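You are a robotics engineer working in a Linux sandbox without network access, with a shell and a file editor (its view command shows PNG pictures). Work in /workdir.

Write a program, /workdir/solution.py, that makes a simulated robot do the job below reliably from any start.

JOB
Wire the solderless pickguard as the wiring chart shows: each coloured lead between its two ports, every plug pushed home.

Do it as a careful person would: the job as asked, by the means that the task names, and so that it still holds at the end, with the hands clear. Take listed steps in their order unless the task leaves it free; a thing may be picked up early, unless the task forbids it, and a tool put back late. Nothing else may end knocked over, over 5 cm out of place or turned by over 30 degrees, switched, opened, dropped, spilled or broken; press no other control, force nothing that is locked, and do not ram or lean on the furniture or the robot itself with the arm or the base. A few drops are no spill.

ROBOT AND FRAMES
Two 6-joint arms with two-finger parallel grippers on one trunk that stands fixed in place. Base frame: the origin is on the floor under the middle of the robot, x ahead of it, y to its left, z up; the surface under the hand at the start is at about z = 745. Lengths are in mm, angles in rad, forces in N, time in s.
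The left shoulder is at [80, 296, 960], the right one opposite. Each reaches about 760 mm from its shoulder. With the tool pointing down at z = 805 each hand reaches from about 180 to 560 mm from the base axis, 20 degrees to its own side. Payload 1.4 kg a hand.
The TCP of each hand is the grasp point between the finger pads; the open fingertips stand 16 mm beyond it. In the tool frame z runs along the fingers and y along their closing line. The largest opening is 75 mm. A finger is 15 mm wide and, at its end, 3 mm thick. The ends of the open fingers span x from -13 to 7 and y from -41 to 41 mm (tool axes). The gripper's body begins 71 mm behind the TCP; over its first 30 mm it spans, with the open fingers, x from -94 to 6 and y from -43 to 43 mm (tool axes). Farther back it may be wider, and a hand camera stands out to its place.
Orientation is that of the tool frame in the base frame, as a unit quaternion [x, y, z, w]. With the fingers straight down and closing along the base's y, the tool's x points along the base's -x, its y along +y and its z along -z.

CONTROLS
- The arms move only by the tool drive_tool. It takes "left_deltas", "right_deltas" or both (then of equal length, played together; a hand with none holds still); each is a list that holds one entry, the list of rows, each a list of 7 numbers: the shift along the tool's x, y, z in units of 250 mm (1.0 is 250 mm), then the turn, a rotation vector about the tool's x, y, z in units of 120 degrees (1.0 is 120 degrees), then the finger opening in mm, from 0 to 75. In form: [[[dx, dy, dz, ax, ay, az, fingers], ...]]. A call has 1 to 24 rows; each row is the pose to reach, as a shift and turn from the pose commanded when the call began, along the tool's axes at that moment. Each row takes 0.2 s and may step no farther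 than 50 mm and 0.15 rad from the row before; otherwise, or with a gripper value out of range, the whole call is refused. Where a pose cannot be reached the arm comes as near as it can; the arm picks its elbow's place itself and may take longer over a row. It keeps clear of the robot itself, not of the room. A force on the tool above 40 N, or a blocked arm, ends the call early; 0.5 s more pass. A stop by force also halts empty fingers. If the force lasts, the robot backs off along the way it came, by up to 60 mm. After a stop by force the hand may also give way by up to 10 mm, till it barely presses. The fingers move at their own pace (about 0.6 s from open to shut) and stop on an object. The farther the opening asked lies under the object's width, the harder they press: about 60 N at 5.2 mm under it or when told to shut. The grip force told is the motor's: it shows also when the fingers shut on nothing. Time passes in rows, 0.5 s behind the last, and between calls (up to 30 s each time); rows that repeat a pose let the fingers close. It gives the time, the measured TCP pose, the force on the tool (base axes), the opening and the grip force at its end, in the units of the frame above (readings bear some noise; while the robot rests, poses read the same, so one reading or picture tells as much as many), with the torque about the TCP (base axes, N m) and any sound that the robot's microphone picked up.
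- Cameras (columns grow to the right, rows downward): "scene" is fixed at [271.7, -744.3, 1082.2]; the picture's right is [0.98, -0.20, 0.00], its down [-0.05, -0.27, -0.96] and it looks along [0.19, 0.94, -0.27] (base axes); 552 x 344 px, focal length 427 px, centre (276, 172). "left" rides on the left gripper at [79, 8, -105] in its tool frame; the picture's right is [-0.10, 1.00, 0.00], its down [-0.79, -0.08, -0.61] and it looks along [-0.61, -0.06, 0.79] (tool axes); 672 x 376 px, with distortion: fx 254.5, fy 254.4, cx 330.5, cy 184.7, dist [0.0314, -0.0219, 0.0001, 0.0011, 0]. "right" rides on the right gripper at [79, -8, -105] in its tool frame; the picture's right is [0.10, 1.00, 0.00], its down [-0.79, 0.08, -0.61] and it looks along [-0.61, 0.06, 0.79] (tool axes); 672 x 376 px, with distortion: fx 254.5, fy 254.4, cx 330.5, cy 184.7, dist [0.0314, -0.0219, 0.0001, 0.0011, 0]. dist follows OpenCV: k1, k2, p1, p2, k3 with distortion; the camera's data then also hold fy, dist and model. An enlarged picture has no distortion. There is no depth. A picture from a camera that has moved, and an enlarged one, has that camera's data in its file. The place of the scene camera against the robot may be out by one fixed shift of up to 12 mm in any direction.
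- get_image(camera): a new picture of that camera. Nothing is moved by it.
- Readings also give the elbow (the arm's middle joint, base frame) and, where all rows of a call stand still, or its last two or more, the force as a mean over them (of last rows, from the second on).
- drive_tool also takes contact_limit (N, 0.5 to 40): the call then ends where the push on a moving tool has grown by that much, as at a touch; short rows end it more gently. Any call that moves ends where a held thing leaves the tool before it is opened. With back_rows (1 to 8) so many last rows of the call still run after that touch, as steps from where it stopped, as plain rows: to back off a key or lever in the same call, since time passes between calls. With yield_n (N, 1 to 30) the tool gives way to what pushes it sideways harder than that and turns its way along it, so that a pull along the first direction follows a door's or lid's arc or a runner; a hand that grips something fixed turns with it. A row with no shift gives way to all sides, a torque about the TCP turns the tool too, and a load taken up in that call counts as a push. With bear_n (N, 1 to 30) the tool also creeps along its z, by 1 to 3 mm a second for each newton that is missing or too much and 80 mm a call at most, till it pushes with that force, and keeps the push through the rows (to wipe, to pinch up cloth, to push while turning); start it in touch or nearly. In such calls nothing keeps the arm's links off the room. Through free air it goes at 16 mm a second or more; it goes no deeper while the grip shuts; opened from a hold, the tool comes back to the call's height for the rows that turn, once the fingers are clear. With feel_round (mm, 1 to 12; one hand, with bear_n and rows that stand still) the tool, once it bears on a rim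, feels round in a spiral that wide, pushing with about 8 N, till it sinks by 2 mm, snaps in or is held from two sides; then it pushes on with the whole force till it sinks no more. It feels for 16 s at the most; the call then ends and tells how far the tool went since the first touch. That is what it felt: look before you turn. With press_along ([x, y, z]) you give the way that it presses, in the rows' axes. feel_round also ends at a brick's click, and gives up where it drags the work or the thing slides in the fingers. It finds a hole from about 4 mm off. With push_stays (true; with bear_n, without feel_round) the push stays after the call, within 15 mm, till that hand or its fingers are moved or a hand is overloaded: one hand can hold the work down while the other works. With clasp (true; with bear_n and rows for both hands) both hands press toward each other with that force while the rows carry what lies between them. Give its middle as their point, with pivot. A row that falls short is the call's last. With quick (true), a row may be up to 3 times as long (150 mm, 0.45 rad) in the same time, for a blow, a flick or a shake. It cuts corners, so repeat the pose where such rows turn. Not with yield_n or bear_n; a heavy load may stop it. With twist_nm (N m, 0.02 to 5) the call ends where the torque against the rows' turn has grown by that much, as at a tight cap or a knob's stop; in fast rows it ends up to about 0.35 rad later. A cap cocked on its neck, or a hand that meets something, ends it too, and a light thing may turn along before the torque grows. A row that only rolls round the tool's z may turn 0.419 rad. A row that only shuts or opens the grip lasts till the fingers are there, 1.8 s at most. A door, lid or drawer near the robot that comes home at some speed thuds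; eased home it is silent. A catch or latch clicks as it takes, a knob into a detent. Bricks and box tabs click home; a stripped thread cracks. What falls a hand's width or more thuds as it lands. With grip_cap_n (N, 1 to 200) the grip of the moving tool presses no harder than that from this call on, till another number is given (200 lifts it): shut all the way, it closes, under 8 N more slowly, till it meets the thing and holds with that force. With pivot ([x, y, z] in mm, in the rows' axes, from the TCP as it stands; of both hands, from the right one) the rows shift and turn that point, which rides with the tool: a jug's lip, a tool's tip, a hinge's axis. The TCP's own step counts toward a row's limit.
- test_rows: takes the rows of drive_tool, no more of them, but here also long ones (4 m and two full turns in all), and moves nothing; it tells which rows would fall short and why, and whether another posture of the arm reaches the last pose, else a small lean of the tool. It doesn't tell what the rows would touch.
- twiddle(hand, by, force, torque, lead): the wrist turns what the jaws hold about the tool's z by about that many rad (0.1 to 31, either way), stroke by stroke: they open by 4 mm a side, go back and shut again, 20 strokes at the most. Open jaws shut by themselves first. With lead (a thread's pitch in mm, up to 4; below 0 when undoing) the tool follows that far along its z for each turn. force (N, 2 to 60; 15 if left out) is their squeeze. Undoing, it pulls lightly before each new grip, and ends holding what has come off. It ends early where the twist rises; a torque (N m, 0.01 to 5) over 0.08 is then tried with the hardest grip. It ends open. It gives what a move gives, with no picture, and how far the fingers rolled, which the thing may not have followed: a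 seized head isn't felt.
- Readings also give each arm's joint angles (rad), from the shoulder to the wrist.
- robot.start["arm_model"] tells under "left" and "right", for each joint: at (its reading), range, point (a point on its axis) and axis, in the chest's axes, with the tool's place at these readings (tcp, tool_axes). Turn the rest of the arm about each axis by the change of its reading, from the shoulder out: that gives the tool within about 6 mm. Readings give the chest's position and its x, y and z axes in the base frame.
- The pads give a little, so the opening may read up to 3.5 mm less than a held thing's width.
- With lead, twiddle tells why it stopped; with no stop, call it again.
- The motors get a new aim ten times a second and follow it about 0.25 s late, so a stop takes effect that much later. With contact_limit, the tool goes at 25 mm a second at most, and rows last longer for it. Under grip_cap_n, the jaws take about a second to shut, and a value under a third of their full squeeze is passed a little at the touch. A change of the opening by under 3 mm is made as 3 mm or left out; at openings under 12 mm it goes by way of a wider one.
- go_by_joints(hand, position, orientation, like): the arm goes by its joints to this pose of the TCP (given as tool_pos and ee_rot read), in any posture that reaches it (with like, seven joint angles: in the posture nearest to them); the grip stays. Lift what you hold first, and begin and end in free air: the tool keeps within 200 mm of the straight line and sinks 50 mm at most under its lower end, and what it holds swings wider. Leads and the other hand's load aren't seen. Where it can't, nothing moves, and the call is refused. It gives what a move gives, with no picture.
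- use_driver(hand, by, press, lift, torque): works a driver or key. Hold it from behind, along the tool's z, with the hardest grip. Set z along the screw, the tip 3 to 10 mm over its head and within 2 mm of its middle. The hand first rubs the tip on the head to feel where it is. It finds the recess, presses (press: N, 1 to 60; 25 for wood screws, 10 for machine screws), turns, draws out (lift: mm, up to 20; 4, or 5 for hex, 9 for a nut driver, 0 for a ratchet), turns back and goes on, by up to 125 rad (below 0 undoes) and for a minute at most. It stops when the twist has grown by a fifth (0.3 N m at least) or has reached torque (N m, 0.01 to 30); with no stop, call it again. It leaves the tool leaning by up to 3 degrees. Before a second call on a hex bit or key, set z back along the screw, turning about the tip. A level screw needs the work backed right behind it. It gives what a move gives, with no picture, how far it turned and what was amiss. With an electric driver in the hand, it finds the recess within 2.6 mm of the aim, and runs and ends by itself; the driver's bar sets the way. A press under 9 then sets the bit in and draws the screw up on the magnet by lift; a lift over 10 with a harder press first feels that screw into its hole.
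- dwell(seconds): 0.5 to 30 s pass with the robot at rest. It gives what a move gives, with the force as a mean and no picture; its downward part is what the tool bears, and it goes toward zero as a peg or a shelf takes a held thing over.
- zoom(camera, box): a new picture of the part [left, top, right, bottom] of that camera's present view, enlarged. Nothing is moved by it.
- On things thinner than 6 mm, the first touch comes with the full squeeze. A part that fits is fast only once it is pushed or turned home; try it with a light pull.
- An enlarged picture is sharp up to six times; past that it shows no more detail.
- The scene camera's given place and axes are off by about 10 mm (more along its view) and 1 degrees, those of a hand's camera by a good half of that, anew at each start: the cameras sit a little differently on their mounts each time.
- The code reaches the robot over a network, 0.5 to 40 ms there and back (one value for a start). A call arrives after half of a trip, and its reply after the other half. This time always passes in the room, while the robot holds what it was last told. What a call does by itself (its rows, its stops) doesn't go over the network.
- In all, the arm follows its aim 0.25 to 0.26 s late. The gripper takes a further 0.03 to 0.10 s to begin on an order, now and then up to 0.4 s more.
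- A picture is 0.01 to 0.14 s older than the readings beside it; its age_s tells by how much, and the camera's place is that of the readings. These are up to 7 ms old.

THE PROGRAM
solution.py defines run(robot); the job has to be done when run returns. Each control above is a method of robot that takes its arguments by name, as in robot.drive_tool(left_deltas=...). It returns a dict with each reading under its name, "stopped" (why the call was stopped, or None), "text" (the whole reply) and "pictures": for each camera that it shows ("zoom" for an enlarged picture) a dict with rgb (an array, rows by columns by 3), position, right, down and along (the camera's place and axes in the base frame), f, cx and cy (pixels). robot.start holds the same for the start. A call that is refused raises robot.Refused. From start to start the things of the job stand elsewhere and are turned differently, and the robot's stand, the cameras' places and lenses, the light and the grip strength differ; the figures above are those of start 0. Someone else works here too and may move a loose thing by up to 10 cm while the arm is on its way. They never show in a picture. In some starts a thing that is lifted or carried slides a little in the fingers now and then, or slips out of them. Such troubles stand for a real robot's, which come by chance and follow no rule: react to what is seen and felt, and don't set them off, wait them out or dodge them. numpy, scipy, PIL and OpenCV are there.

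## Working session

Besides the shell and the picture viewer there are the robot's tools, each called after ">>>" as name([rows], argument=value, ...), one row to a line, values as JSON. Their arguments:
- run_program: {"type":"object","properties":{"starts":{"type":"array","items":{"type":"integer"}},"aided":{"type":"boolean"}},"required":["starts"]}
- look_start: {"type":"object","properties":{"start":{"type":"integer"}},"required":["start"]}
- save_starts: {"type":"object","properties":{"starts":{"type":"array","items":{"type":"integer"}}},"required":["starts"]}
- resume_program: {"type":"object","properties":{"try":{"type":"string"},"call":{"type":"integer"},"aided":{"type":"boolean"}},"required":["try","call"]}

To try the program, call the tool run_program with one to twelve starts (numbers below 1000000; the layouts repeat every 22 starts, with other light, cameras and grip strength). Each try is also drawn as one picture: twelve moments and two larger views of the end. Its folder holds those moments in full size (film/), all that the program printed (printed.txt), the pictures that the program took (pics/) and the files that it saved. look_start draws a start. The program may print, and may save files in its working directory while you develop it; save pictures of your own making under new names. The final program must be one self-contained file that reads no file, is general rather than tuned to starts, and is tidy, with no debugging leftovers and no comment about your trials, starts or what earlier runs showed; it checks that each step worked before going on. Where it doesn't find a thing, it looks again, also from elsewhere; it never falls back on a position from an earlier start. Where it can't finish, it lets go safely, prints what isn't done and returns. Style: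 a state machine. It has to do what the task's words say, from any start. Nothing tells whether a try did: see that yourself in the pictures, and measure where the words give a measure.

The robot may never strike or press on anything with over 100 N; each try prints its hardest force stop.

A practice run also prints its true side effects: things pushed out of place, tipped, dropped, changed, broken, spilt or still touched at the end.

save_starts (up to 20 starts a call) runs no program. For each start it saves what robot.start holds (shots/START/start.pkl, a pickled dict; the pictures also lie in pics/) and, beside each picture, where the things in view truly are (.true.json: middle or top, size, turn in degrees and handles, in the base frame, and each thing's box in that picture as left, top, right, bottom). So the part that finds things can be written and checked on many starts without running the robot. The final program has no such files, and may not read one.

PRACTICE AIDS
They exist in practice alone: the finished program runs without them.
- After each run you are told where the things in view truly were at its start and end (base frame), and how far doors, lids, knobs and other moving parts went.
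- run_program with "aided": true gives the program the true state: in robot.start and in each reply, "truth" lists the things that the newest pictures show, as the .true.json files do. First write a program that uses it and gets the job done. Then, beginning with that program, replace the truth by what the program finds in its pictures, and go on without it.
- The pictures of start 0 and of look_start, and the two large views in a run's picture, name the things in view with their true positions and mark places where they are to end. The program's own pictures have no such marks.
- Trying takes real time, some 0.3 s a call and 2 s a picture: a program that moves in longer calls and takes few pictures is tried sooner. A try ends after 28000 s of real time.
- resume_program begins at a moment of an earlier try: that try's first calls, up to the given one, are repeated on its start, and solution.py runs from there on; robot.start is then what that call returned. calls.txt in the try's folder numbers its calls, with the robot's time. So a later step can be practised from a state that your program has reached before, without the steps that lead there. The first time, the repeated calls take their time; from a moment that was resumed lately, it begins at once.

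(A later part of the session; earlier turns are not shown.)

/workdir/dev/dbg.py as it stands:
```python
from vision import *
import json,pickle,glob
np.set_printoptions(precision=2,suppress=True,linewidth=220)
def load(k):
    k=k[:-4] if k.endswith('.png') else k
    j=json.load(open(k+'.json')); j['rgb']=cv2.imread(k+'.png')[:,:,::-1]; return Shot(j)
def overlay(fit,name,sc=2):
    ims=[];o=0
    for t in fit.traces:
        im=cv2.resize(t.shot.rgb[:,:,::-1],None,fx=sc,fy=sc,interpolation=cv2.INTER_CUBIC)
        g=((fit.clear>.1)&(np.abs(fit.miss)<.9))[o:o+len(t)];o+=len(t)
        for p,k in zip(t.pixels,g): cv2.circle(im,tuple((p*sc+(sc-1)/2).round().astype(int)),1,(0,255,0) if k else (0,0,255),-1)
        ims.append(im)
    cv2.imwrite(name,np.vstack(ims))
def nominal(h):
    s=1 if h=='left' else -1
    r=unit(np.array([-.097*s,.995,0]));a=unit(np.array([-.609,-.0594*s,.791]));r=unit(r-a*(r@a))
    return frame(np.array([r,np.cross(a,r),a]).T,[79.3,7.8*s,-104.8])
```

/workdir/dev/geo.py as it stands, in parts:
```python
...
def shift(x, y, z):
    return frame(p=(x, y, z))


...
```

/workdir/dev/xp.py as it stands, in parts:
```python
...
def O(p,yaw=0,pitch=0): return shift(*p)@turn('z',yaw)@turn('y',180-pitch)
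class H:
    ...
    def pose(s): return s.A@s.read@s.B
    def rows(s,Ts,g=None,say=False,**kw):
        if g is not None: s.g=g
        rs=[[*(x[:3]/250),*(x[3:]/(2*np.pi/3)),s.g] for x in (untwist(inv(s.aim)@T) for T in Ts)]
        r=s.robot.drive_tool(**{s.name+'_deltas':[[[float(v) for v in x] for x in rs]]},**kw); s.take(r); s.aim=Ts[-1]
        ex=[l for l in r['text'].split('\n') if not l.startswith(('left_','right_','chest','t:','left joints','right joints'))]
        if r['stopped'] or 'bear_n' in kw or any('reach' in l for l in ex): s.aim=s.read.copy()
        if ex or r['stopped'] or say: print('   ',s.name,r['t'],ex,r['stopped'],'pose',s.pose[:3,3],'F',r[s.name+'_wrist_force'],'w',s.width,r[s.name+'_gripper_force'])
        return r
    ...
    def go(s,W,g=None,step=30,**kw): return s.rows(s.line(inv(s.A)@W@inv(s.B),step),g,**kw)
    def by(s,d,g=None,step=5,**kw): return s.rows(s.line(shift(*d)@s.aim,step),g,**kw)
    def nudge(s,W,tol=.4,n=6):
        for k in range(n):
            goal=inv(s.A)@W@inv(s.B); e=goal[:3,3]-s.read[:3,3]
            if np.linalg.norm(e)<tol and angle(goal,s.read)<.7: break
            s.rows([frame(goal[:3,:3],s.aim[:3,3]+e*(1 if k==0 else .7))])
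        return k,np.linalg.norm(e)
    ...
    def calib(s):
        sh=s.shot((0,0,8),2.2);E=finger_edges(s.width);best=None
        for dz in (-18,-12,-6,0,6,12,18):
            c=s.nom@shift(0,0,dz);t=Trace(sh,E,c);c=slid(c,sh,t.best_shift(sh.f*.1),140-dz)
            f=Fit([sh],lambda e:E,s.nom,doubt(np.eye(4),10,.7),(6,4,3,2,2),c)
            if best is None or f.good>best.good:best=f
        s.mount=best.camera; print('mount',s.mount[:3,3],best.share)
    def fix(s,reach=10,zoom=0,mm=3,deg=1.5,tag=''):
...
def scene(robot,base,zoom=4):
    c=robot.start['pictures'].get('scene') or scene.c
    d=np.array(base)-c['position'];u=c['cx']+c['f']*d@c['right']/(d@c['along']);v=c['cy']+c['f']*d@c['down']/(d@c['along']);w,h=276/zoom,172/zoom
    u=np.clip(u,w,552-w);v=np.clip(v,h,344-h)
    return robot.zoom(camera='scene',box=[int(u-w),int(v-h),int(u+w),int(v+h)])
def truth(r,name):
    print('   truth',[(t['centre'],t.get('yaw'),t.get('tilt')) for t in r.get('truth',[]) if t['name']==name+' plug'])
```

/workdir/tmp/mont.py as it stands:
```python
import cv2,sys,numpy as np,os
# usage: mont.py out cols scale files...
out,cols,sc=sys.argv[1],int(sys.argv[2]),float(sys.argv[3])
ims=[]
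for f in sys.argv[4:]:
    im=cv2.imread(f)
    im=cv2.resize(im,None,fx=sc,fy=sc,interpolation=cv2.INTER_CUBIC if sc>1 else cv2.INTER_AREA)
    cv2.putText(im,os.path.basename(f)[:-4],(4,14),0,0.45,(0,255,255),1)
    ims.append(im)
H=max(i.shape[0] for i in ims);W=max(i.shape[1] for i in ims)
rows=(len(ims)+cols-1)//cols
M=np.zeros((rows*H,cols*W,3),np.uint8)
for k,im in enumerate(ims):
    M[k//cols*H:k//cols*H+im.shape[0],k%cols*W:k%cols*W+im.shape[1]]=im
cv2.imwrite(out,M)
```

View /workdir/tmp/m.png

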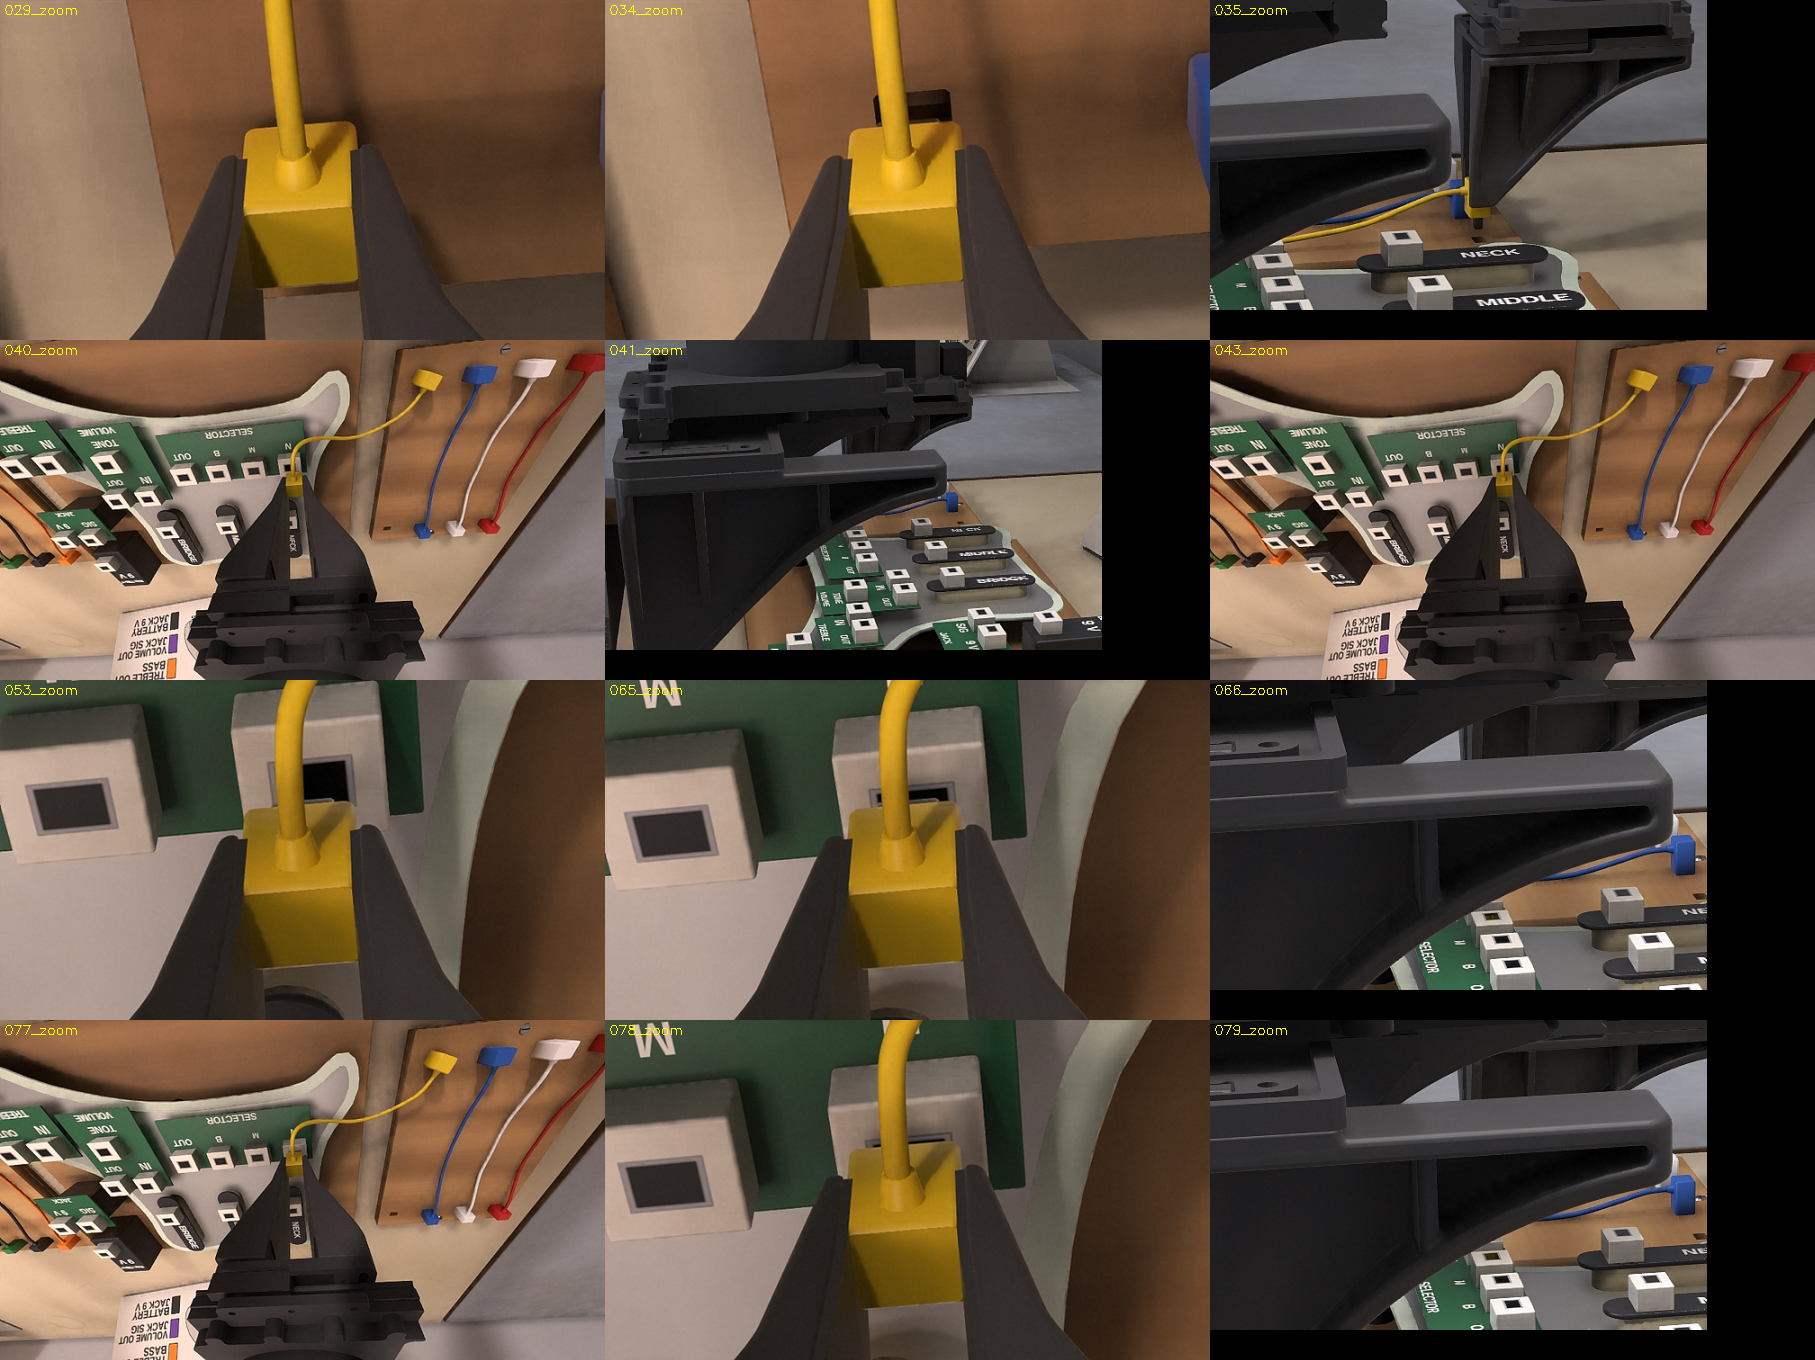

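View /workdir/runs/007_start0/film.png

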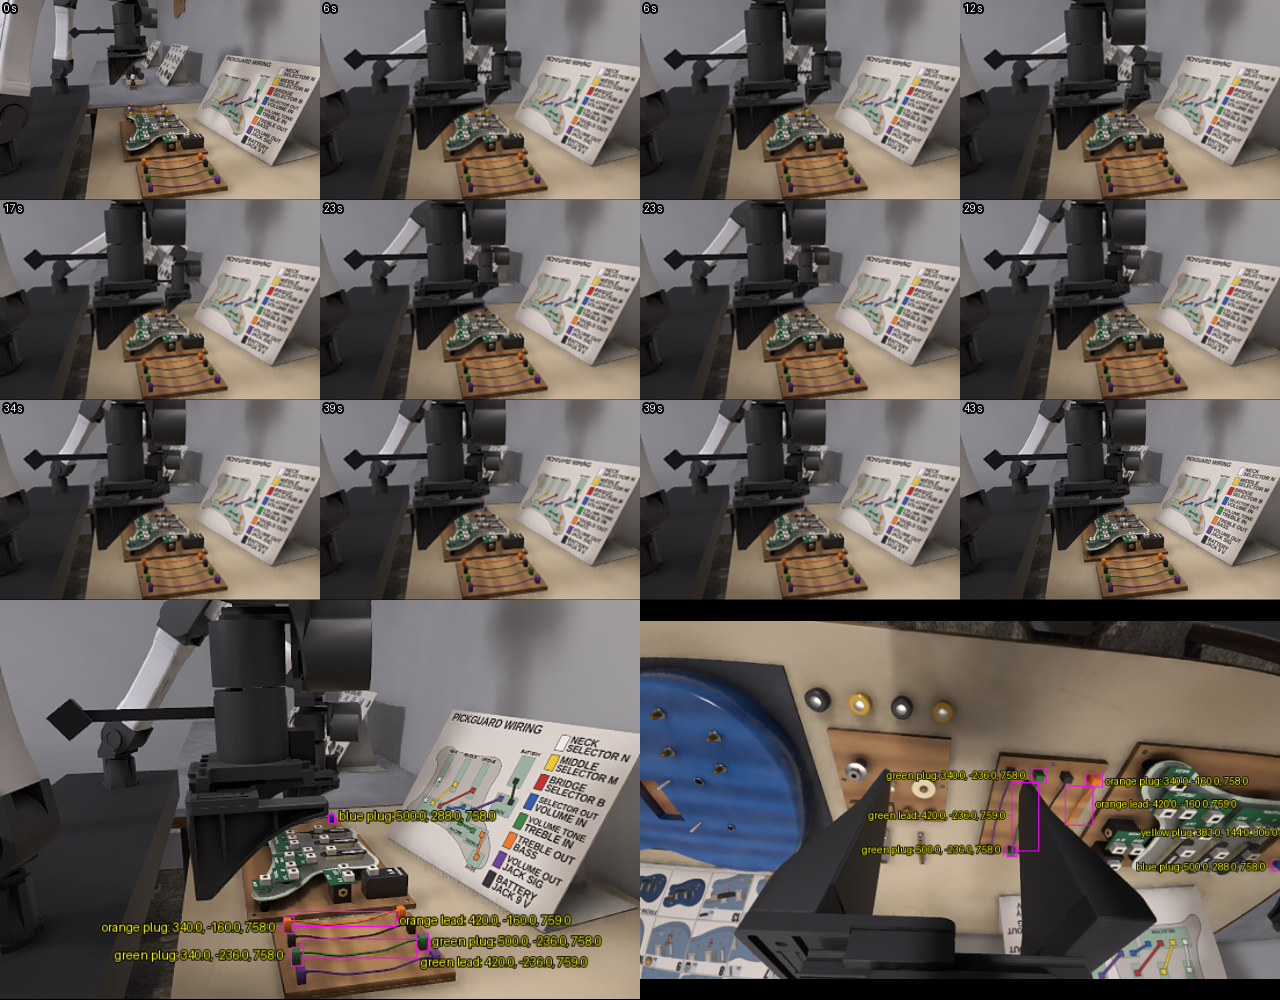

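```bash
cd /workdir; cat > solution.py <<'E'
import sys,pickle; sys.path.insert(0,'/workdir/dev')
from xp import *
def run(robot):
  log=[]; org=np.array([420,45,739])
  try:
    L=H(robot,'left',org,log);R=H(robot,'right',org,log)
    R.go(O([-200,-300,330]))
    L.go(O([-80,230,120])); L.calib(); L.fix(25,mm=10,deg=4)
    def pick(x,y,top):
        L.go(O([x,y,top+40]),26); L.fix(); L.go(O([x+.5,y,top+20]));L.fix()
        G=O([x+.5,y,top+4.5]); L.go(G,step=6); print(L.nudge(G)); L.fix(zoom=6,tag='open'); print(L.nudge(G))
        L.rows([L.aim]*4,0,say=True); L.fix(zoom=6,tag='shut'); grip=inv(L.pose)@shift(x,y,top); print('plug top in tool',grip[:3,3])
        L.by((0,0,6),say=True,step=2);L.by((0,0,8),say=True);L.fix(zoom=6,tag='lifted');truth(scene(robot,org+(x,y,top),6),'yellow')
        return grip
    def put(x,y,grip):
        at=lambda h: shift(x,y,PORT_TOP+24+h)@inv(grip)
        L.go(at(8),step=12); L.fix()
        L.go(at(3));L.fix(zoom=6,tag='above'); print(L.nudge(at(2)));L.fix(zoom=6,tag='above');print(L.nudge(at(1.5)))
        scene(robot,org+(x,y,60),6)
        for k in range(22):
            r=L.by((0,0,-2),say=True); print('   top',(L.pose@grip)[:3,3]-(x,y,PORT_TOP))
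            if k%3==2 and k>5: truth(scene(robot,org+(x,y,60),6),'yellow')
            if r['stopped'] or r['left_wrist_force'][2]>34: break
        L.fix(zoom=6,tag='in'); print('   top',(L.pose@grip)[:3,3]-(x,y,PORT_TOP));truth(scene(robot,org+(x,y,60),6),'yellow')
        for k in range(24):
            r=L.by((0,0,2),say=True); t=(L.pose@grip)[:3,3]-(x,y,PORT_TOP);print('   top',t)
            if t[2]>26 or r['stopped']: break
        L.fix(zoom=6,tag='out');truth(scene(robot,org+(x,y,60),6),'yellow')
    g=pick(80,205,31)
    L.go(O([20,170,95]),step=12); L.fix()
    put(-37,99,g)
  finally: pickle.dump(log,open('log.pkl','wb'))
E
```

```text
(no output)
```

>>> run_program(starts=[0], aided=true)

```text
start 0: the program ran to its end; ended at 60 s after 96 calls; force stops 0; side effects: lm yellow lead b is still touched; picture: runs/008_start0/film.png
truly, at the start (base frame, mm): white lead middle [420.0, 326.0, 759.0]; white plug middle [340.0, 326.0, 758.0], turned 0.0 degrees; white plug middle [500.0, 326.0, 758.0], turned 180.0 degrees; yellow lead middle [420.0, 250.0, 759.0]; yellow plug middle [340.0, 250.0, 758.0], turned 0.0 degrees; yellow plug middle [500.0, 250.0, 758.0], turned 180.0 degrees; red lead middle [420.0, 364.0, 759.0]; red plug middle [340.0, 364.0, 758.0], turned 0.0 degrees; red plug middle [500.0, 364.0, 758.0], turned 180.0 degrees; blue lead middle [420.0, 288.0, 759.0]; blue plug middle [340.0, 288.0, 758.0], turned 0.0 degrees; blue plug middle [500.0, 288.0, 758.0], turned 180.0 degrees; green lead middle [420.0, -236.0, 759.0]; green plug middle [340.0, -236.0, 758.0], turned 0.0 degrees; green plug middle [500.0, -236.0, 758.0], turned 180.0 degrees; orange lead middle [420.0, -160.0, 759.0]
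truly, at the end (base frame, mm): white lead middle [420.0, 326.0, 759.0]; white plug middle [340.0, 326.0, 758.0], turned 0.0 degrees; white plug middle [500.0, 326.0, 758.0], turned 180.0 degrees; yellow lead middle [365.0, 190.0, 781.0]; yellow plug middle [340.0, 250.0, 758.0], turned -21.0 degrees; yellow plug middle [383.0, 144.0, 809.0], turned -180.0 degrees; red lead middle [420.0, 364.0, 759.0]; red plug middle [340.0, 364.0, 758.0], turned 0.0 degrees; red plug middle [500.0, 364.0, 758.0], turned 180.0 degrees; blue lead middle [420.0, 288.0, 759.0]; blue plug middle [340.0, 288.0, 758.0], turned 0.0 degrees; blue plug middle [500.0, 288.0, 758.0], turned 180.0 degrees; green lead middle [420.0, -236.0, 759.0]; green plug middle [340.0, -236.0, 758.0], turned 0.0 degrees; green plug middle [500.0, -236.0, 758.0], turned 180.0 degrees; orange lead middle [420.0, -160.0, 759.0]
None pose [-38.21 100.59  70.02] F [4.0, 1.2, 36.6] w 10.6 59.8
   top [-3.75  2.4   6.78]
   truth [([340.0, 250.0, 758.0], -21.0, 0), ([383.0, 144.0, 801.0], -180.0, 0)]
fix in [-35.19  99.37  72.81] jump [ 3.   -1.22  2.78] 2.01 share 0.27 1163 spread 0.21
   top [-0.51  1.24  9.49]
   truth [([340.0, 250.0, 758.0], -21.0, 0), ([383.0, 144.0, 801.0], -180.0, 0)]
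    left 46.9 [] None pose [-35.3   99.08  73.31] F [4.6, 1.1, 32.3] w 10.6 60.2
   top [-0.61  0.93  9.98]
    left 47.6 [] None pose [-35.39  99.37  73.71] F [0.6, 2.6, 30.6] w 10.6 59.7
   top [-0.71  1.24 10.39]
    left 48.4 [] None pose [-34.4   98.88  75.21] F [1.5, 2.1, 28.7] w 10.6 60.3
   top [ 0.29  0.73 11.88]
    left 49.1 [] None pose [-34.01  99.08  76.63] F [0.7, 1.6, 29.1] w 10.6 60.0
   top [ 0.71  0.93 13.29]
    left 49.8 [] None pose [-33.61  98.78  77.62] F [2.8, 0.6, 26.2] w 10.6 60.0
   top [ 1.12  0.62 14.28]
    left 50.6 [] None pose [-32.72  98.49  78.62] F [2.8, -0.2, 22.8] w 10.6 59.7
   top [ 2.02  0.31 15.27]
    left 51.3 [] None pose [-31.63  97.99  79.43] F [1.9, 1.6, 20.0] w 10.6 60.3
   top [ 3.14 -0.2  16.07]
    left 52.0 [] None pose [-31.63  97.89  79.83] F [2.5, 1.4, 18.4] w 10.6 60.0
   top [ 3.14 -0.3  16.47]
    left 52.8 [] None pose [-31.23  97.79  80.54] F [0.9, 1.8, 12.8] w 10.6 60.6
   top [ 3.55 -0.4  17.17]
    left 53.5 [] None pose [-31.24  97.69  80.95] F [2.7, 0.7, 11.7] w 10.6 59.6
   top [ 3.55 -0.5  17.58]
    left 54.2 [] None pose [-31.33  97.49  81.35] F [-2.0, 0.9, 7.0] w 10.6 60.3
   top [ 3.45 -0.69 17.99]
    left 54.9 [] None pose [-30.81  97.16  82.09] F [-1.9, 2.1, 1.6] w 10.6 59.9
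   top [ 3.98 -0.98 18.72]
    left 55.7 [] None pose [-30.72  97.47  82.59] F [-2.3, 0.5, -0.9] w 10.6 59.9
   top [ 4.07 -0.68 19.22]
    left 56.4 [] None pose [-31.12  97.67  82.89] F [1.8, 0.6, -2.2] w 10.6 60.2
   top [ 3.67 -0.48 19.52]
    left 57.1 [] None pose [-31.12  97.87  83.28] F [-1.1, 0.7, -5.7] w 10.6 59.8
   top [ 3.66 -0.28 19.92]
    left 57.9 [] None pose [-30.92  97.77  84.78] F [-1.6, 0.5, -6.7] w 10.6 60.5
   top [ 3.86 -0.38 21.42]
    left 58.6 [] None pose [-31.21  97.46  85.58] F [-1.1, 0.0, -6.2] w 10.6 60.5
   top [ 3.55 -0.67 22.23]
    left 59.3 ['heard: pop'] None pose [-30.62  97.57  90.68] F [0.9, -0.7, -0.8] w 10.6 60.1
   top [ 4.16 -0.58 27.32]
fix out [-34.09  98.4   86.98] jump [-3.47  0.84 -3.72] 2.05 share 0.81 1297 spread 0.09
   truth [([340.0, 250.0, 758.0], -21.0, 0), ([383.0, 144.0, 809.0], -180.0, 1)]
```

```bash
cd /workdir; grep -n "" runs/008_start0/printed.txt | sed -n 14,75p | cut -c1-170; ls runs/008_start0/pics | grep png | tr '\n' ' '; python3 - <<'E'
import json,glob
for f in sorted(glob.glob('/workdir/runs/008_start0/pics/*zoom.json')):
    j=json.load(open(f)); print(f[-13:-10],[round(v) for v in j['position']],round(j['f']),end=' | ')
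E
```

```text
14:fix lifted [ 81.32 204.39  48.74] jump [ 0.4   1.04 -0.66] 0.1 share 0.86 256 spread 0.18
15:   truth [([340.0, 250.0, 758.0], 0.0, 0), ([499.0, 249.0, 770.0], -180.0, 1)]
16:fix  [ 19.73 172.76  93.24] jump [0.51 2.07 0.  ] 0.47 share 0.82 793 spread 0.18
17:fix  [-35.11 102.81  93.61] jump [ 1.55  2.75 -0.42] 0.8 share 0.85 1209 spread 0.13
18:fix above [-35.01 100.77  91.56] jump [0.38 0.86 0.68] 0.17 share 0.83 1300 spread 0.09
19:(3, np.float64(0.3588934059017654))
20:fix above [-34.36  97.98  89.46] jump [ 0.23 -0.08 -0.19] 0.02 share 0.82 1321 spread 0.09
21:(5, np.float64(0.6916198288208488))
22:    left 33.5 [] None pose [-33.9   98.19  88.75] F [0.3, -0.1, 0.7] w 10.6 60.0
23:   top [ 0.69 -0.02 25.45]
24:    left 34.2 [] None pose [-33.6   98.39  87.44] F [0.8, 0.4, 2.2] w 10.6 60.1
25:   top [ 1.01  0.17 24.14]
26:    left 34.9 [] None pose [-33.31  98.9   86.04] F [1.6, -1.1, 2.6] w 10.6 59.7
27:   top [ 1.3   0.67 22.73]
28:    left 35.7 [] None pose [-33.71  98.7   85.34] F [1.3, -0.2, 7.9] w 10.6 60.0
29:   top [ 0.9   0.47 22.03]
30:    left 36.4 [] None pose [-34.1   98.09  84.35] F [-0.2, 2.0, 10.5] w 10.6 60.2
31:   top [ 0.5  -0.12 21.05]
32:    left 37.1 [] None pose [-34.3   98.79  83.85] F [1.0, 0.0, 12.2] w 10.6 60.0
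33:   top [ 0.3   0.58 20.55]
34:    left 37.9 [] None pose [-34.6   98.49  83.35] F [2.6, -0.5, 15.7] w 10.6 59.8
35:   top [-0.01  0.28 20.05]
36:    left 38.6 [] None pose [-34.31  99.2   80.25] F [0.1, 0.0, 7.5] w 10.6 60.0
37:   top [ 0.28  0.98 16.95]
38:    left 39.3 ['heard: snap'] None pose [-34.6   98.59  78.15] F [3.3, 1.3, 18.4] w 10.6 60.2
39:   top [ 0.    0.38 14.85]
40:   truth [([340.0, 250.0, 758.0], -21.0, 0), ([383.0, 144.0, 801.0], -180.0, 1)]
41:    left 40.1 [] None pose [-34.7   98.69  77.75] F [0.0, 1.6, 17.7] w 10.6 60.0
42:   top [-0.1   0.48 14.45]
43:    left 40.8 [] None pose [-34.7   98.59  77.15] F [1.3, 2.3, 23.5] w 10.6 59.8
44:   top [-0.11  0.38 13.85]
45:    left 41.5 [] None pose [-35.79  98.79  76.26] F [2.0, 2.8, 26.4] w 10.6 60.2
46:   top [-1.22  0.59 12.97]
47:   truth [([340.0, 250.0, 758.0], -21.0, 0), ([383.0, 144.0, 801.0], -180.0, 1)]
48:    left 42.3 [] None pose [-36.79  99.49  75.44] F [1.6, 1.1, 26.5] w 10.6 60.4
49:   top [-2.26  1.3  12.18]
50:    left 43.0 [] None pose [-37.09  99.69  74.44] F [2.8, 2.2, 28.7] w 10.6 59.9
51:   top [-2.57  1.5  11.18]
52:    left 43.7 [] None pose [-37.49 100.09  73.05] F [0.7, 2.2, 29.2] w 10.6 60.0
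53:   top [-3.    1.91  9.79]
54:   truth [([340.0, 250.0, 758.0], -21.0, 0), ([383.0, 144.0, 801.0], -180.0, 0)]
55:    left 44.5 [] None pose [-37.89 100.29  71.84] F [2.3, 1.1, 29.2] w 10.6 60.4
56:   top [-3.41  2.11  8.6 ]
57:    left 45.2 [] None pose [-38.29 100.29  71.15] F [1.7, 1.4, 31.9] w 10.6 60.3
58:   top [-3.82  2.12  7.91]
59:    left 46.0 [] None pose [-38.21 100.59  70.02] F [4.0, 1.2, 36.6] w 10.6 59.8
60:   top [-3.75  2.4   6.78]
61:   truth [([340.0, 250.0, 758.0], -21.0, 0), ([383.0, 144.0, 801.0], -180.0, 0)]
62:fix in [-35.19  99.37  72.81] jump [ 3.   -1.22  2.78] 2.01 share 0.27 1163 spread 0.21
63:   top [-0.51  1.24  9.49]
64:   truth [([340.0, 250.0, 758.0], -21.0, 0), ([383.0, 144.0, 801.0], -180.0, 0)]
65:    left 46.9 [] None pose [-35.3   99.08  73.31] F [4.6, 1.1, 32.3] w 10.6 60.2
66:   top [-0.61  0.93  9.98]
67:    left 47.6 [] None pose [-35.39  99.37  73.71] F [0.6, 2.6, 30.6] w 10.6 59.7
68:   top [-0.71  1.24 10.39]
69:    left 48.4 [] None pose [-34.4   98.88  75.21] F [1.5, 2.1, 28.7] w 10.6 60.3
70:   top [ 0.29  0.73 11.88]
71:    left 49.1 [] None pose [-34.01  99.08  76.63] F [0.7, 1.6, 29.1] w 10.6 60.0
72:   top [ 0.71  0.93 13.29]
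73:    left 49.8 [] None pose [-33.61  98.78  77.62] F [2.8, 0.6, 26.2] w 10.6 60.0
74:   top [ 1.12  0.62 14.28]
75:    left 50.6 [] None pose [-32.72  98.49  78.62] F [2.8, -0.2, 22.8] w 10.6 59.7
000_left.png 000_right.png 000_scene.png 003_zoom.png 004_zoom.png 007_zoom.png 009_zoom.png 018_zoom.png 019_zoom.png 028_zoom.png 029_zoom.png 032_zoom.png 033_zoom.png 034_zoom.png 037_zoom.png 039_zoom.png 041_zoom.png 042_zoom.png 047_zoom.png 048_zoom.png 055_zoom.png 067_zoom.png 071_zoom.png 076_zoom.png 080_zoom.png 081_zoom.png 082_zoom.png 083_zoom.png 105_zoom.png 106_zoom.png 107_zoom.png 003 [261, 286, 966] 560 | 004 [261, 286, 966] 236 | 007 [417, 264, 910] 236 | 009 [418, 262, 894] 236 | 018 [417, 259, 873] 236 | 019 [417, 259, 873] 1527 | 028 [419, 260, 876] 236 | 029 [419, 260, 876] 1527 | 032 [418, 260, 889] 236 | 033 [418, 260, 889] 1527 | 034 [272, -744, 1082] 2533 | 037 [356, 227, 933] 236 | 039 [301, 155, 935] 236 | 041 [300, 153, 932] 236 | 042 [301, 153, 932] 1527 | 047 [301, 150, 930] 236 | 048 [301, 150, 930] 1527 | 055 [272, -744, 1082] 2563 | 067 [272, -744, 1082] 2563 | 071 [272, -744, 1082] 2563 | 076 [272, -744, 1082] 2563 | 080 [272, -744, 1082] 2563 | 081 [299, 153, 913] 236 | 082 [299, 153, 913] 1527 | 083 [272, -744, 1082] 2563 | 105 [302, 151, 929] 236 | 106 [302, 151, 929] 1527 | 107 [272, -744, 1082] 2563 | 
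```

```bash
cd /workdir; python3 - <<'E'
import json,glob
for s in (0,6,13):
  seen=set()
  for f in sorted(glob.glob(f'shots/{s}/pics/*.true.json')):
    j=json.load(open(f))
    j=j if isinstance(j,list) else j.get('things',j)
    for t in j:
        k=json.dumps({a:b for a,b in t.items() if a!='box'})
        if k not in seen and ('lead' in t['name'] or t.get('tilt')): seen.add(k); print(s,k)
E
python3 -c "
import pickle
s=pickle.load(open('/workdir/shots/0/start.pkl','rb'));print(s.keys());print(s['arm_model']['left']);print(s['text'][:1500])"
```

```text
0 {"name": "white lead", "centre": [420.0, 326.0, 759.0], "corners": [[348.0, 326.0, 765.0], [493.0, 326.0, 765.0], [493.0, 326.0, 765.0], [348.0, 326.0, 765.0]], "top_z": 765.0}
0 {"name": "yellow lead", "centre": [420.0, 250.0, 759.0], "corners": [[348.0, 250.0, 765.0], [493.0, 250.0, 765.0], [493.0, 250.0, 765.0], [348.0, 250.0, 765.0]], "top_z": 765.0}
0 {"name": "red lead", "centre": [420.0, 364.0, 759.0], "corners": [[348.0, 364.0, 765.0], [493.0, 364.0, 765.0], [493.0, 364.0, 765.0], [348.0, 364.0, 765.0]], "top_z": 765.0}
0 {"name": "blue lead", "centre": [420.0, 288.0, 759.0], "corners": [[348.0, 288.0, 765.0], [493.0, 288.0, 765.0], [493.0, 288.0, 765.0], [348.0, 288.0, 765.0]], "top_z": 765.0}
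0 {"name": "green lead", "centre": [420.0, -236.0, 759.0], "corners": [[347.0, -236.0, 765.0], [492.0, -236.0, 765.0], [492.0, -236.0, 765.0], [347.0, -236.0, 765.0]], "top_z": 765.0}
0 {"name": "orange lead", "centre": [420.0, -160.0, 759.0], "corners": [[347.0, -160.0, 765.0], [492.0, -160.0, 765.0], [492.0, -160.0, 765.0], [347.0, -160.0, 765.0]], "top_z": 765.0}
6 {"name": "white lead", "centre": [420.0, 326.0, 759.0], "corners": [[348.0, 326.0, 765.0], [493.0, 326.0, 765.0], [493.0, 326.0, 765.0], [348.0, 326.0, 765.0]], "top_z": 765.0}
6 {"name": "yellow lead", "centre": [420.0, 250.0, 759.0], "corners": [[348.0, 250.0, 765.0], [493.0, 250.0, 765.0], [493.0, 250.0, 765.0], [348.0, 250.0, 765.0]], "top_z": 765.0}
6 {"name": "red lead", "centre": [420.0, 377.0, 760.0], "corners": [[492.0, 364.0, 765.0], [492.0, 364.0, 765.0], [352.0, 389.0, 756.0], [352.0, 389.0, 756.0]], "top_z": 765.0}
6 {"name": "red plug", "centre": [350.0, 395.0, 745.0], "size": [10.0, 12.0, 24.0], "yaw": -165.0, "tilt": 90, "foot_top_z": [740.0, 750.0]}
6 {"name": "red plug", "centre": [500.0, 364.0, 759.0], "size": [10.0, 12.0, 24.0], "yaw": 180.0, "tilt": 4, "foot_top_z": [746.0, 771.0]}
6 {"name": "blue lead", "centre": [420.0, 288.0, 759.0], "corners": [[348.0, 288.0, 765.0], [493.0, 288.0, 765.0], [493.0, 288.0, 765.0], [348.0, 288.0, 765.0]], "top_z": 765.0}
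6 {"name": "green lead", "centre": [420.0, -236.0, 759.0], "corners": [[347.0, -236.0, 765.0], [492.0, -236.0, 765.0], [492.0, -236.0, 765.0], [347.0, -236.0, 765.0]], "top_z": 765.0}
6 {"name": "orange lead", "centre": [420.0, -160.0, 759.0], "corners": [[347.0, -160.0, 765.0], [492.0, -160.0, 765.0], [492.0, -160.0, 765.0], [347.0, -160.0, 765.0]], "top_z": 765.0}
13 {"name": "white lead", "centre": [370.0, 326.0, 759.0], "corners": [[298.0, 326.0, 765.0], [443.0, 326.0, 765.0], [443.0, 326.0, 765.0], [298.0, 326.0, 765.0]], "top_z": 765.0}
13 {"name": "yellow lead", "centre": [370.0, 250.0, 759.0], "corners": [[298.0, 250.0, 765.0], [443.0, 250.0, 765.0], [443.0, 250.0, 765.0], [298.0, 250.0, 765.0]], "top_z": 765.0}
13 {"name": "red lead", "centre": [370.0, 364.0, 759.0], "corners": [[298.0, 364.0, 765.0], [443.0, 364.0, 765.0], [443.0, 364.0, 765.0], [298.0, 364.0, 765.0]], "top_z": 765.0}
13 {"name": "blue lead", "centre": [370.0, 288.0, 759.0], "corners": [[298.0, 288.0, 765.0], [443.0, 288.0, 765.0], [443.0, 288.0, 765.0], [298.0, 288.0, 765.0]], "top_z": 765.0}
13 {"name": "green lead", "centre": [370.0, -236.0, 759.0], "corners": [[297.0, -236.0, 765.0], [442.0, -236.0, 765.0], [442.0, -236.0, 765.0], [297.0, -236.0, 765.0]], "top_z": 765.0}
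13 {"name": "orange lead", "centre": [370.0, -160.0, 759.0], "corners": [[297.0, -160.0, 765.0], [442.0, -160.0, 765.0], [442.0, -160.0, 765.0], [297.0, -160.0, 765.0]], "top_z": 765.0}
dict_keys(['stopped', 'text', 't', 'left_tool_pos', 'left_ee_rot', 'left_wrist_force', 'left_ft_torque', 'left_gripper_width', 'left_gripper_force', 'left_joint angles', 'left_elbow', 'right_tool_pos', 'right_ee_rot', 'right_wrist_force', 'right_ft_torque', 'right_gripper_width', 'right_gripper_force', 'right_joint angles', 'right_elbow', 'chest position', 'chest axes', 'pictures', 'arm_model'])
{'at': [0.18483, 0.09931, 0.0, 1.72823, 1.309, 1.56486, 0.18099], 'range': [[-2.58309, 3.01942], [-1.53589, 2.05949], [0.0, 0.0], [0.03491, 3.05433], [-1.53589, 1.53589], [0.03491, 3.10669], [-2.05949, 2.05949]], 'point': [[60.0, 300.0, -40.9], [79.7, 296.3, 0.0], [79.7, 296.3, 0.0], [105.4, 291.5, 262.7], [353.3, 245.2, 258.5], [392.5, 237.9, 184.7], [353.8, 244.9, 149.2]], 'axis': [[0.0, 0.0, -1.0], [0.1837, 0.983, 0.0], [0.0, 0.0, 0.0], [0.1837, 0.983, 0.0], [0.1837, 0.983, 0.0], [0.983, -0.1837, 0.005], [-0.0039, 0.0068, 1.0]], 'slides': [False, False, False, False, False, False, False], 'tcp': [310.3, 244.1, 18.0], 'tool_axes': [[-1.0, 0.0038, -0.0039], [0.0038, 1.0, -0.0068], [0.0039, -0.0068, -1.0]]}
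t: 0.0
left_tool_pos: [310.4, 243.9, 978.0]
left_ee_rot: [0.002, 1.0, -0.003, 0.002]
left_wrist_force: [-0.3, 1.0, 0.2]
left_ft_torque: [0.01, 0.03, 0.0]
left_gripper_width: 74.9
left_gripper_force: 0.1
left_joint angles: [0.185, 0.099, 0.0, 1.728, 1.309, 1.566, 0.182]
left_elbow: [106.0, 291.2, 1223.0]
right_tool_pos: [268.7, -48.4, 978.4]
right_ee_rot: [-0.002, 1.0, 0.003, 0.0]
right_wrist_force: [-0.3, -0.1, 0.3]
right_ft_torque: [-0.03, -0.01, -0.03]
right_gripper_width: 74.9
right_gripper_force: 0.0
right_joint angles: [0.782, 0.323, 0.0, 1.456, 1.36, 1.566, 0.777]
right_elbow: [133.0, -227.1, 1210.0]
chest position: [-0.0, -0.1, 960.2]
chest axes: [[1.0, -0.0004, 0.0], [0.0004, 1.0, 0.0], [0.0, 0.0, 1.0]]
```

```bash
cd /workdir; P=runs/008_start0/pics; python3 tmp/mont.py tmp/m.png 3 1 $P/034_zoom.png $P/055_zoom.png $P/071_zoom.png $P/037_zoom.png $P/004_zoom.png $P/007_zoom.png
```

```text
(no output)
```

View /workdir/tmp/m.png

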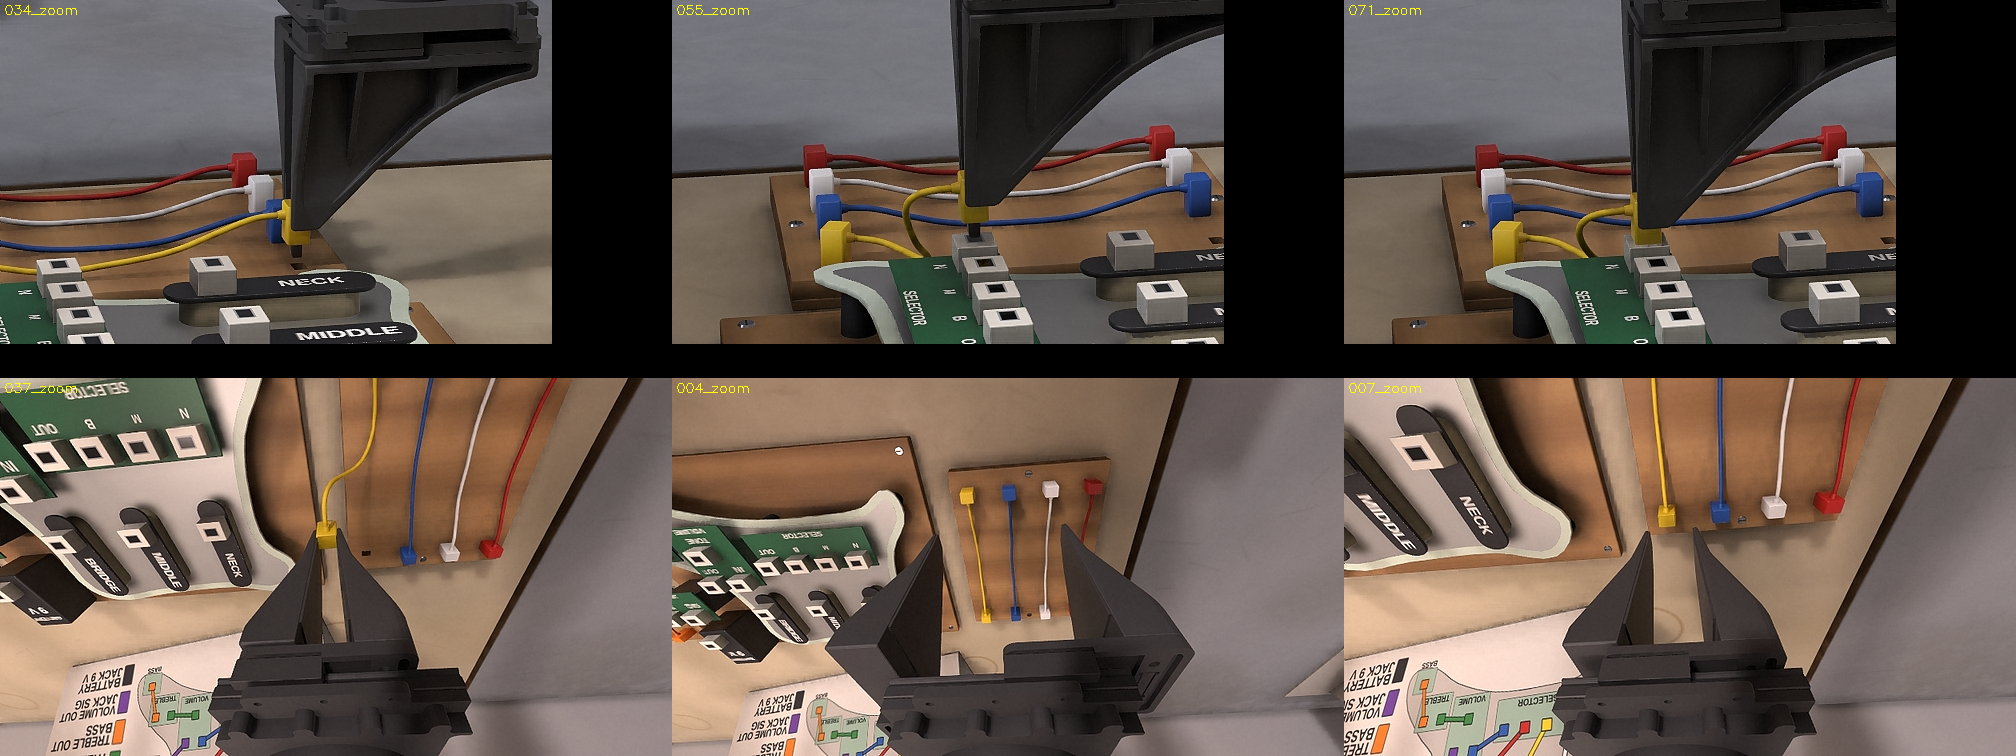

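```bash
cd /workdir; cat > solution.py <<'E'
import sys,pickle; sys.path.insert(0,'/workdir/dev')
from xp import *
import io,contextlib
def quiet(f,*a,**k):
    with contextlib.redirect_stdout(io.StringIO()): return f(*a,**k)
def run(robot):
  log=[]; org=np.array([420,45,739])
  try:
    L=H(robot,'left',org,log);R=H(robot,'right',org,log)
    R.go(O([-200,-300,330]))
    L.go(O([-80,230,120])); L.calib(); L.fix(25,mm=10,deg=4)
    P=12
    def pick(x,y,top):
        L.go(O([x,y,top+40],0,P),26); L.fix(); L.go(O([x-2,y,top+20],0,P));L.fix()
        G=O([x-2.5,y,top+4.5],0,P); L.go(G,step=6); L.nudge(G); L.fix(zoom=6,tag='open'); L.nudge(G)
        L.rows([L.aim]*4,0,say=True); L.fix(zoom=6,tag='shut'); grip=inv(L.pose)@shift(x,y,top); print('plug top in tool',grip[:3,3])
        L.by((0,0,14),step=3);L.fix(zoom=6,tag='lifted')
        return grip
    g=quiet(pick,80,205,31)
    L.go(O([20,170,95],0,P),step=12); quiet(L.fix)
    x,y=-37,99
    at=lambda h,d=(0,0): shift(x+d[0],y+d[1],PORT_TOP+24+h)@inv(g)
    top=lambda: ((L.pose@g)[:3,3]-(x,y,PORT_TOP+24)).round(1)
    heard=lambda r:[l for l in r['text'].split('\n') if not l.startswith(('left_','right_','chest','t:','left joints','right joints'))]
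    for feel,d in [(0,d) for d in [(0,0),(1,0),(-1,0),(2,0),(-2,0),(3,0),(-3,0),(0,1),(0,-1),(0,2),(0,-2),(0,3),(0,-3)]]+[(1,d) for d in [(0,0),(3,0),(-3,0),(0,3),(-2.5,-2.5)]]:
        quiet(L.go,at(6,d),step=12); quiet(L.fix); quiet(L.go,at(2,d)); L.nudge(at(1.5,d)); quiet(L.fix,zoom=6,tag='above'); L.nudge(at(1,d)); s0=top(); a0=L.aim.copy()
        if feel:
            r=quiet(L.rows,[L.aim]*4,bear_n=24,feel_round=4,press_along=list(map(float,L.pose[:3,:3].T@(0,0,-1))))
            print('feel',d,s0,'->',top(),r['left_wrist_force'],heard(r),r['t'])
            quiet(L.fix,zoom=6,tag='felt'); print('     fix',top())
        else:
            r=quiet(L.by,(0,0,-7),step=1.5); s1=top(); f1=r['left_wrist_force']
            quiet(L.fix,zoom=6,tag='touch'); s2=top()
            r=quiet(L.by,(0,0,-14),step=1.5)
            print('push',d,s0,'->',s1,s2,f1,'->',top(),r['left_wrist_force'],heard(r))
        print('      ',[(t['centre'],t.get('yaw'),t.get('tilt')) for t in scene(robot,org+(x,y,60),6).get('truth',[]) if t['name']=='yellow plug' and t['centre'][2]>790])
        r=quiet(L.go,at(12),step=3); print('       out',top(),heard(r))
  finally: pickle.dump(log,open('log.pkl','wb'))
E
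```

```text
(no output)
```

>>> run_program(starts=[0], aided=true)

```text
start 0: the program ran to its end; ended at 362 s after 403 calls; force stops 0; side effects: lm yellow lead b is still touched; picture: runs/009_start0/film.png
truly, at the start (base frame, mm): white lead middle [420.0, 326.0, 759.0]; white plug middle [340.0, 326.0, 758.0], turned 0.0 degrees; white plug middle [500.0, 326.0, 758.0], turned 180.0 degrees; yellow lead middle [420.0, 250.0, 759.0]; yellow plug middle [340.0, 250.0, 758.0], turned 0.0 degrees; yellow plug middle [500.0, 250.0, 758.0], turned 180.0 degrees; red lead middle [420.0, 364.0, 759.0]; red plug middle [340.0, 364.0, 758.0], turned 0.0 degrees; red plug middle [500.0, 364.0, 758.0], turned 180.0 degrees; blue lead middle [420.0, 288.0, 759.0]; blue plug middle [340.0, 288.0, 758.0], turned 0.0 degrees; blue plug middle [500.0, 288.0, 758.0], turned 180.0 degrees; green lead middle [420.0, -236.0, 759.0]; green plug middle [340.0, -236.0, 758.0], turned 0.0 degrees; green plug middle [500.0, -236.0, 758.0], turned 180.0 degrees; orange lead middle [420.0, -160.0, 759.0]
truly, at the end (base frame, mm): white lead middle [420.0, 326.0, 759.0]; white plug middle [340.0, 326.0, 758.0], turned 0.0 degrees; white plug middle [500.0, 326.0, 758.0], turned 180.0 degrees; yellow lead middle [362.0, 189.0, 788.0]; yellow plug middle [340.0, 250.0, 758.0], turned -22.0 degrees; yellow plug middle [380.0, 143.0, 816.0], turned -179.0 degrees; red lead middle [420.0, 364.0, 759.0]; red plug middle [340.0, 364.0, 758.0], turned 0.0 degrees; red plug middle [500.0, 364.0, 758.0], turned 180.0 degrees; blue lead middle [420.0, 288.0, 759.0]; blue plug middle [340.0, 288.0, 758.0], turned 0.0 degrees; blue plug middle [500.0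, 288.0, 758.0], turned 180.0 degrees; green lead middle [420.0, -236.0, 759.0]; green plug middle [340.0, -236.0, 758.0], turned 0.0 degrees; green plug middle [500.0, -236.0, 758.0], turned 180.0 degrees; orange lead middle [420.0, -160.0, 759.0]
6  0.9 -2.4] [-0.2, -0.3, 4.5] -> [  0.9   0.6 -10.2] [-1.5, 0.0, 22.1] ['heard: snap']
       [([384.0, 144.0, 801.0], -180.0, 4)]
       out [-0.1 -1.3 10.1] ['heard: pop']
push (0, -1) [-0.  -1.   1.2] -> [ 0.6 -0.9 -2.8] [ 0.7 -1.7 -1.7] [-1.4, 0.0, 6.0] -> [-2.8 -0.2 -8.5] [-2.1, 2.6, 29.4] []
       [([383.0, 142.0, 808.0], -180.0, 4)]
       out [ 0.4 -2.1 10.9] []
push (0, 2) [-0.2  2.   1. ] -> [-0.   1.6 -2.9] [ 1.   2.4 -1.8] [0.8, 0.3, 12.5] -> [-2.   3.5 -8.1] [-2.4, 1.6, 30.4] []
       [([383.0, 146.0, 808.0], -180.0, 4)]
       out [ 0.2  1.  10.3] []
push (0, -2) [ 0.2 -2.2  1. ] -> [ 0.4 -1.3 -3.1] [ 0.2 -2.9 -1.8] [-0.5, 0.3, 7.7] -> [-3.  -2.7 -6.8] [-2.2, 1.6, 29.6] []
       [([382.0, 140.0, 808.0], -180.0, 4)]
       out [-0.7 -0.8  9.7] []
push (0, 3) [0.1 2.9 0.8] -> [-0.8  2.3 -2.8] [ 0.1  3.8 -1.8] [0.7, -0.1, 8.9] -> [-3.3  6.7 -8.7] [-2.5, 0.3, 29.8] []
       [([382.0, 147.0, 808.0], -179.0, 4)]
       out [-0.6 -0.2  9.6] []
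push (0, -3) [-1.3 -3.   0.7] -> [-0.2 -2.9 -3. ] [-0.3 -3.3 -1.8] [0.2, 0.1, 9.7] -> [-3.7 -2.2 -7.9] [-2.0, 2.0, 30.0] []
       [([382.0, 140.0, 808.0], -180.0, 4)]
       out [-1.1 -0.8 10.6] []
feel (0, 0) [-0.7  1.2  1.1] -> [-0.8  0.4 -2.8] [0.2, 1.7, 9.9] ['the left tool went since the first touch: [0.3, -0.2, -0.1]'] 253.8
     fix [-0.3  0.7 -2. ]
       [([382.0, 144.0, 808.0], -179.0, 4)]
       out [0.  1.2 6.6] []
feel (3, 0) [1.9 0.7 0.3] -> [ 0.9 -0.7 -9.4] [-0.5, 0.3, 2.5] ['the left tool went since the first touch: [-0.3, -0.6, -5.4]', 'heard: snap', 'stopped in row 4 (left hand): it sank and bears again, or is held from two sides; the commanded pose is now the measured one'] 272.0
     fix [ 1.8  0.3 -8.3]
       [([384.0, 144.0, 801.0], -179.0, 6)]
       out [-0.8 -1.1  9.2] ['heard: pop']
feel (-3, 0) [-2.8  0.2  1. ] -> [-2.1 -1.3 -2.5] [0.9, 0.5, 9.5] ['the left tool went since the first touch: [0.4, -0.2, -0.1]'] 300.5
     fix [-1.8 -1.2 -1.9]
       [([380.0, 142.0, 808.0], 180.0, 5)]
       out [-0.7 -0.   7. ] []
feel (0, 3) [0.3 2.6 1.8] -> [ 0.6  2.6 -3. ] [0.8, -0.1, 8.9] ['the left tool went since the first touch: [0.3, -0.2, 0.0]'] 330.2
     fix [ 1.   2.9 -1.9]
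       [([383.0, 146.0, 808.0], -179.0, 5)]
       out [0.  1.  8.5] []
feel (-2.5, -2.5) [-3.2 -2.3  0.7] -> [-3.  -3.5 -3.2] [1.1, -1.0, 8.9] ['the left tool went since the first touch: [0.4, -0.1, 0.0]'] 359.8
     fix [-2.5 -3.4 -1.9]
       [([380.0, 140.0, 808.0], -179.0, 5)]
       out [-0.9  0.8  7.7] []
```

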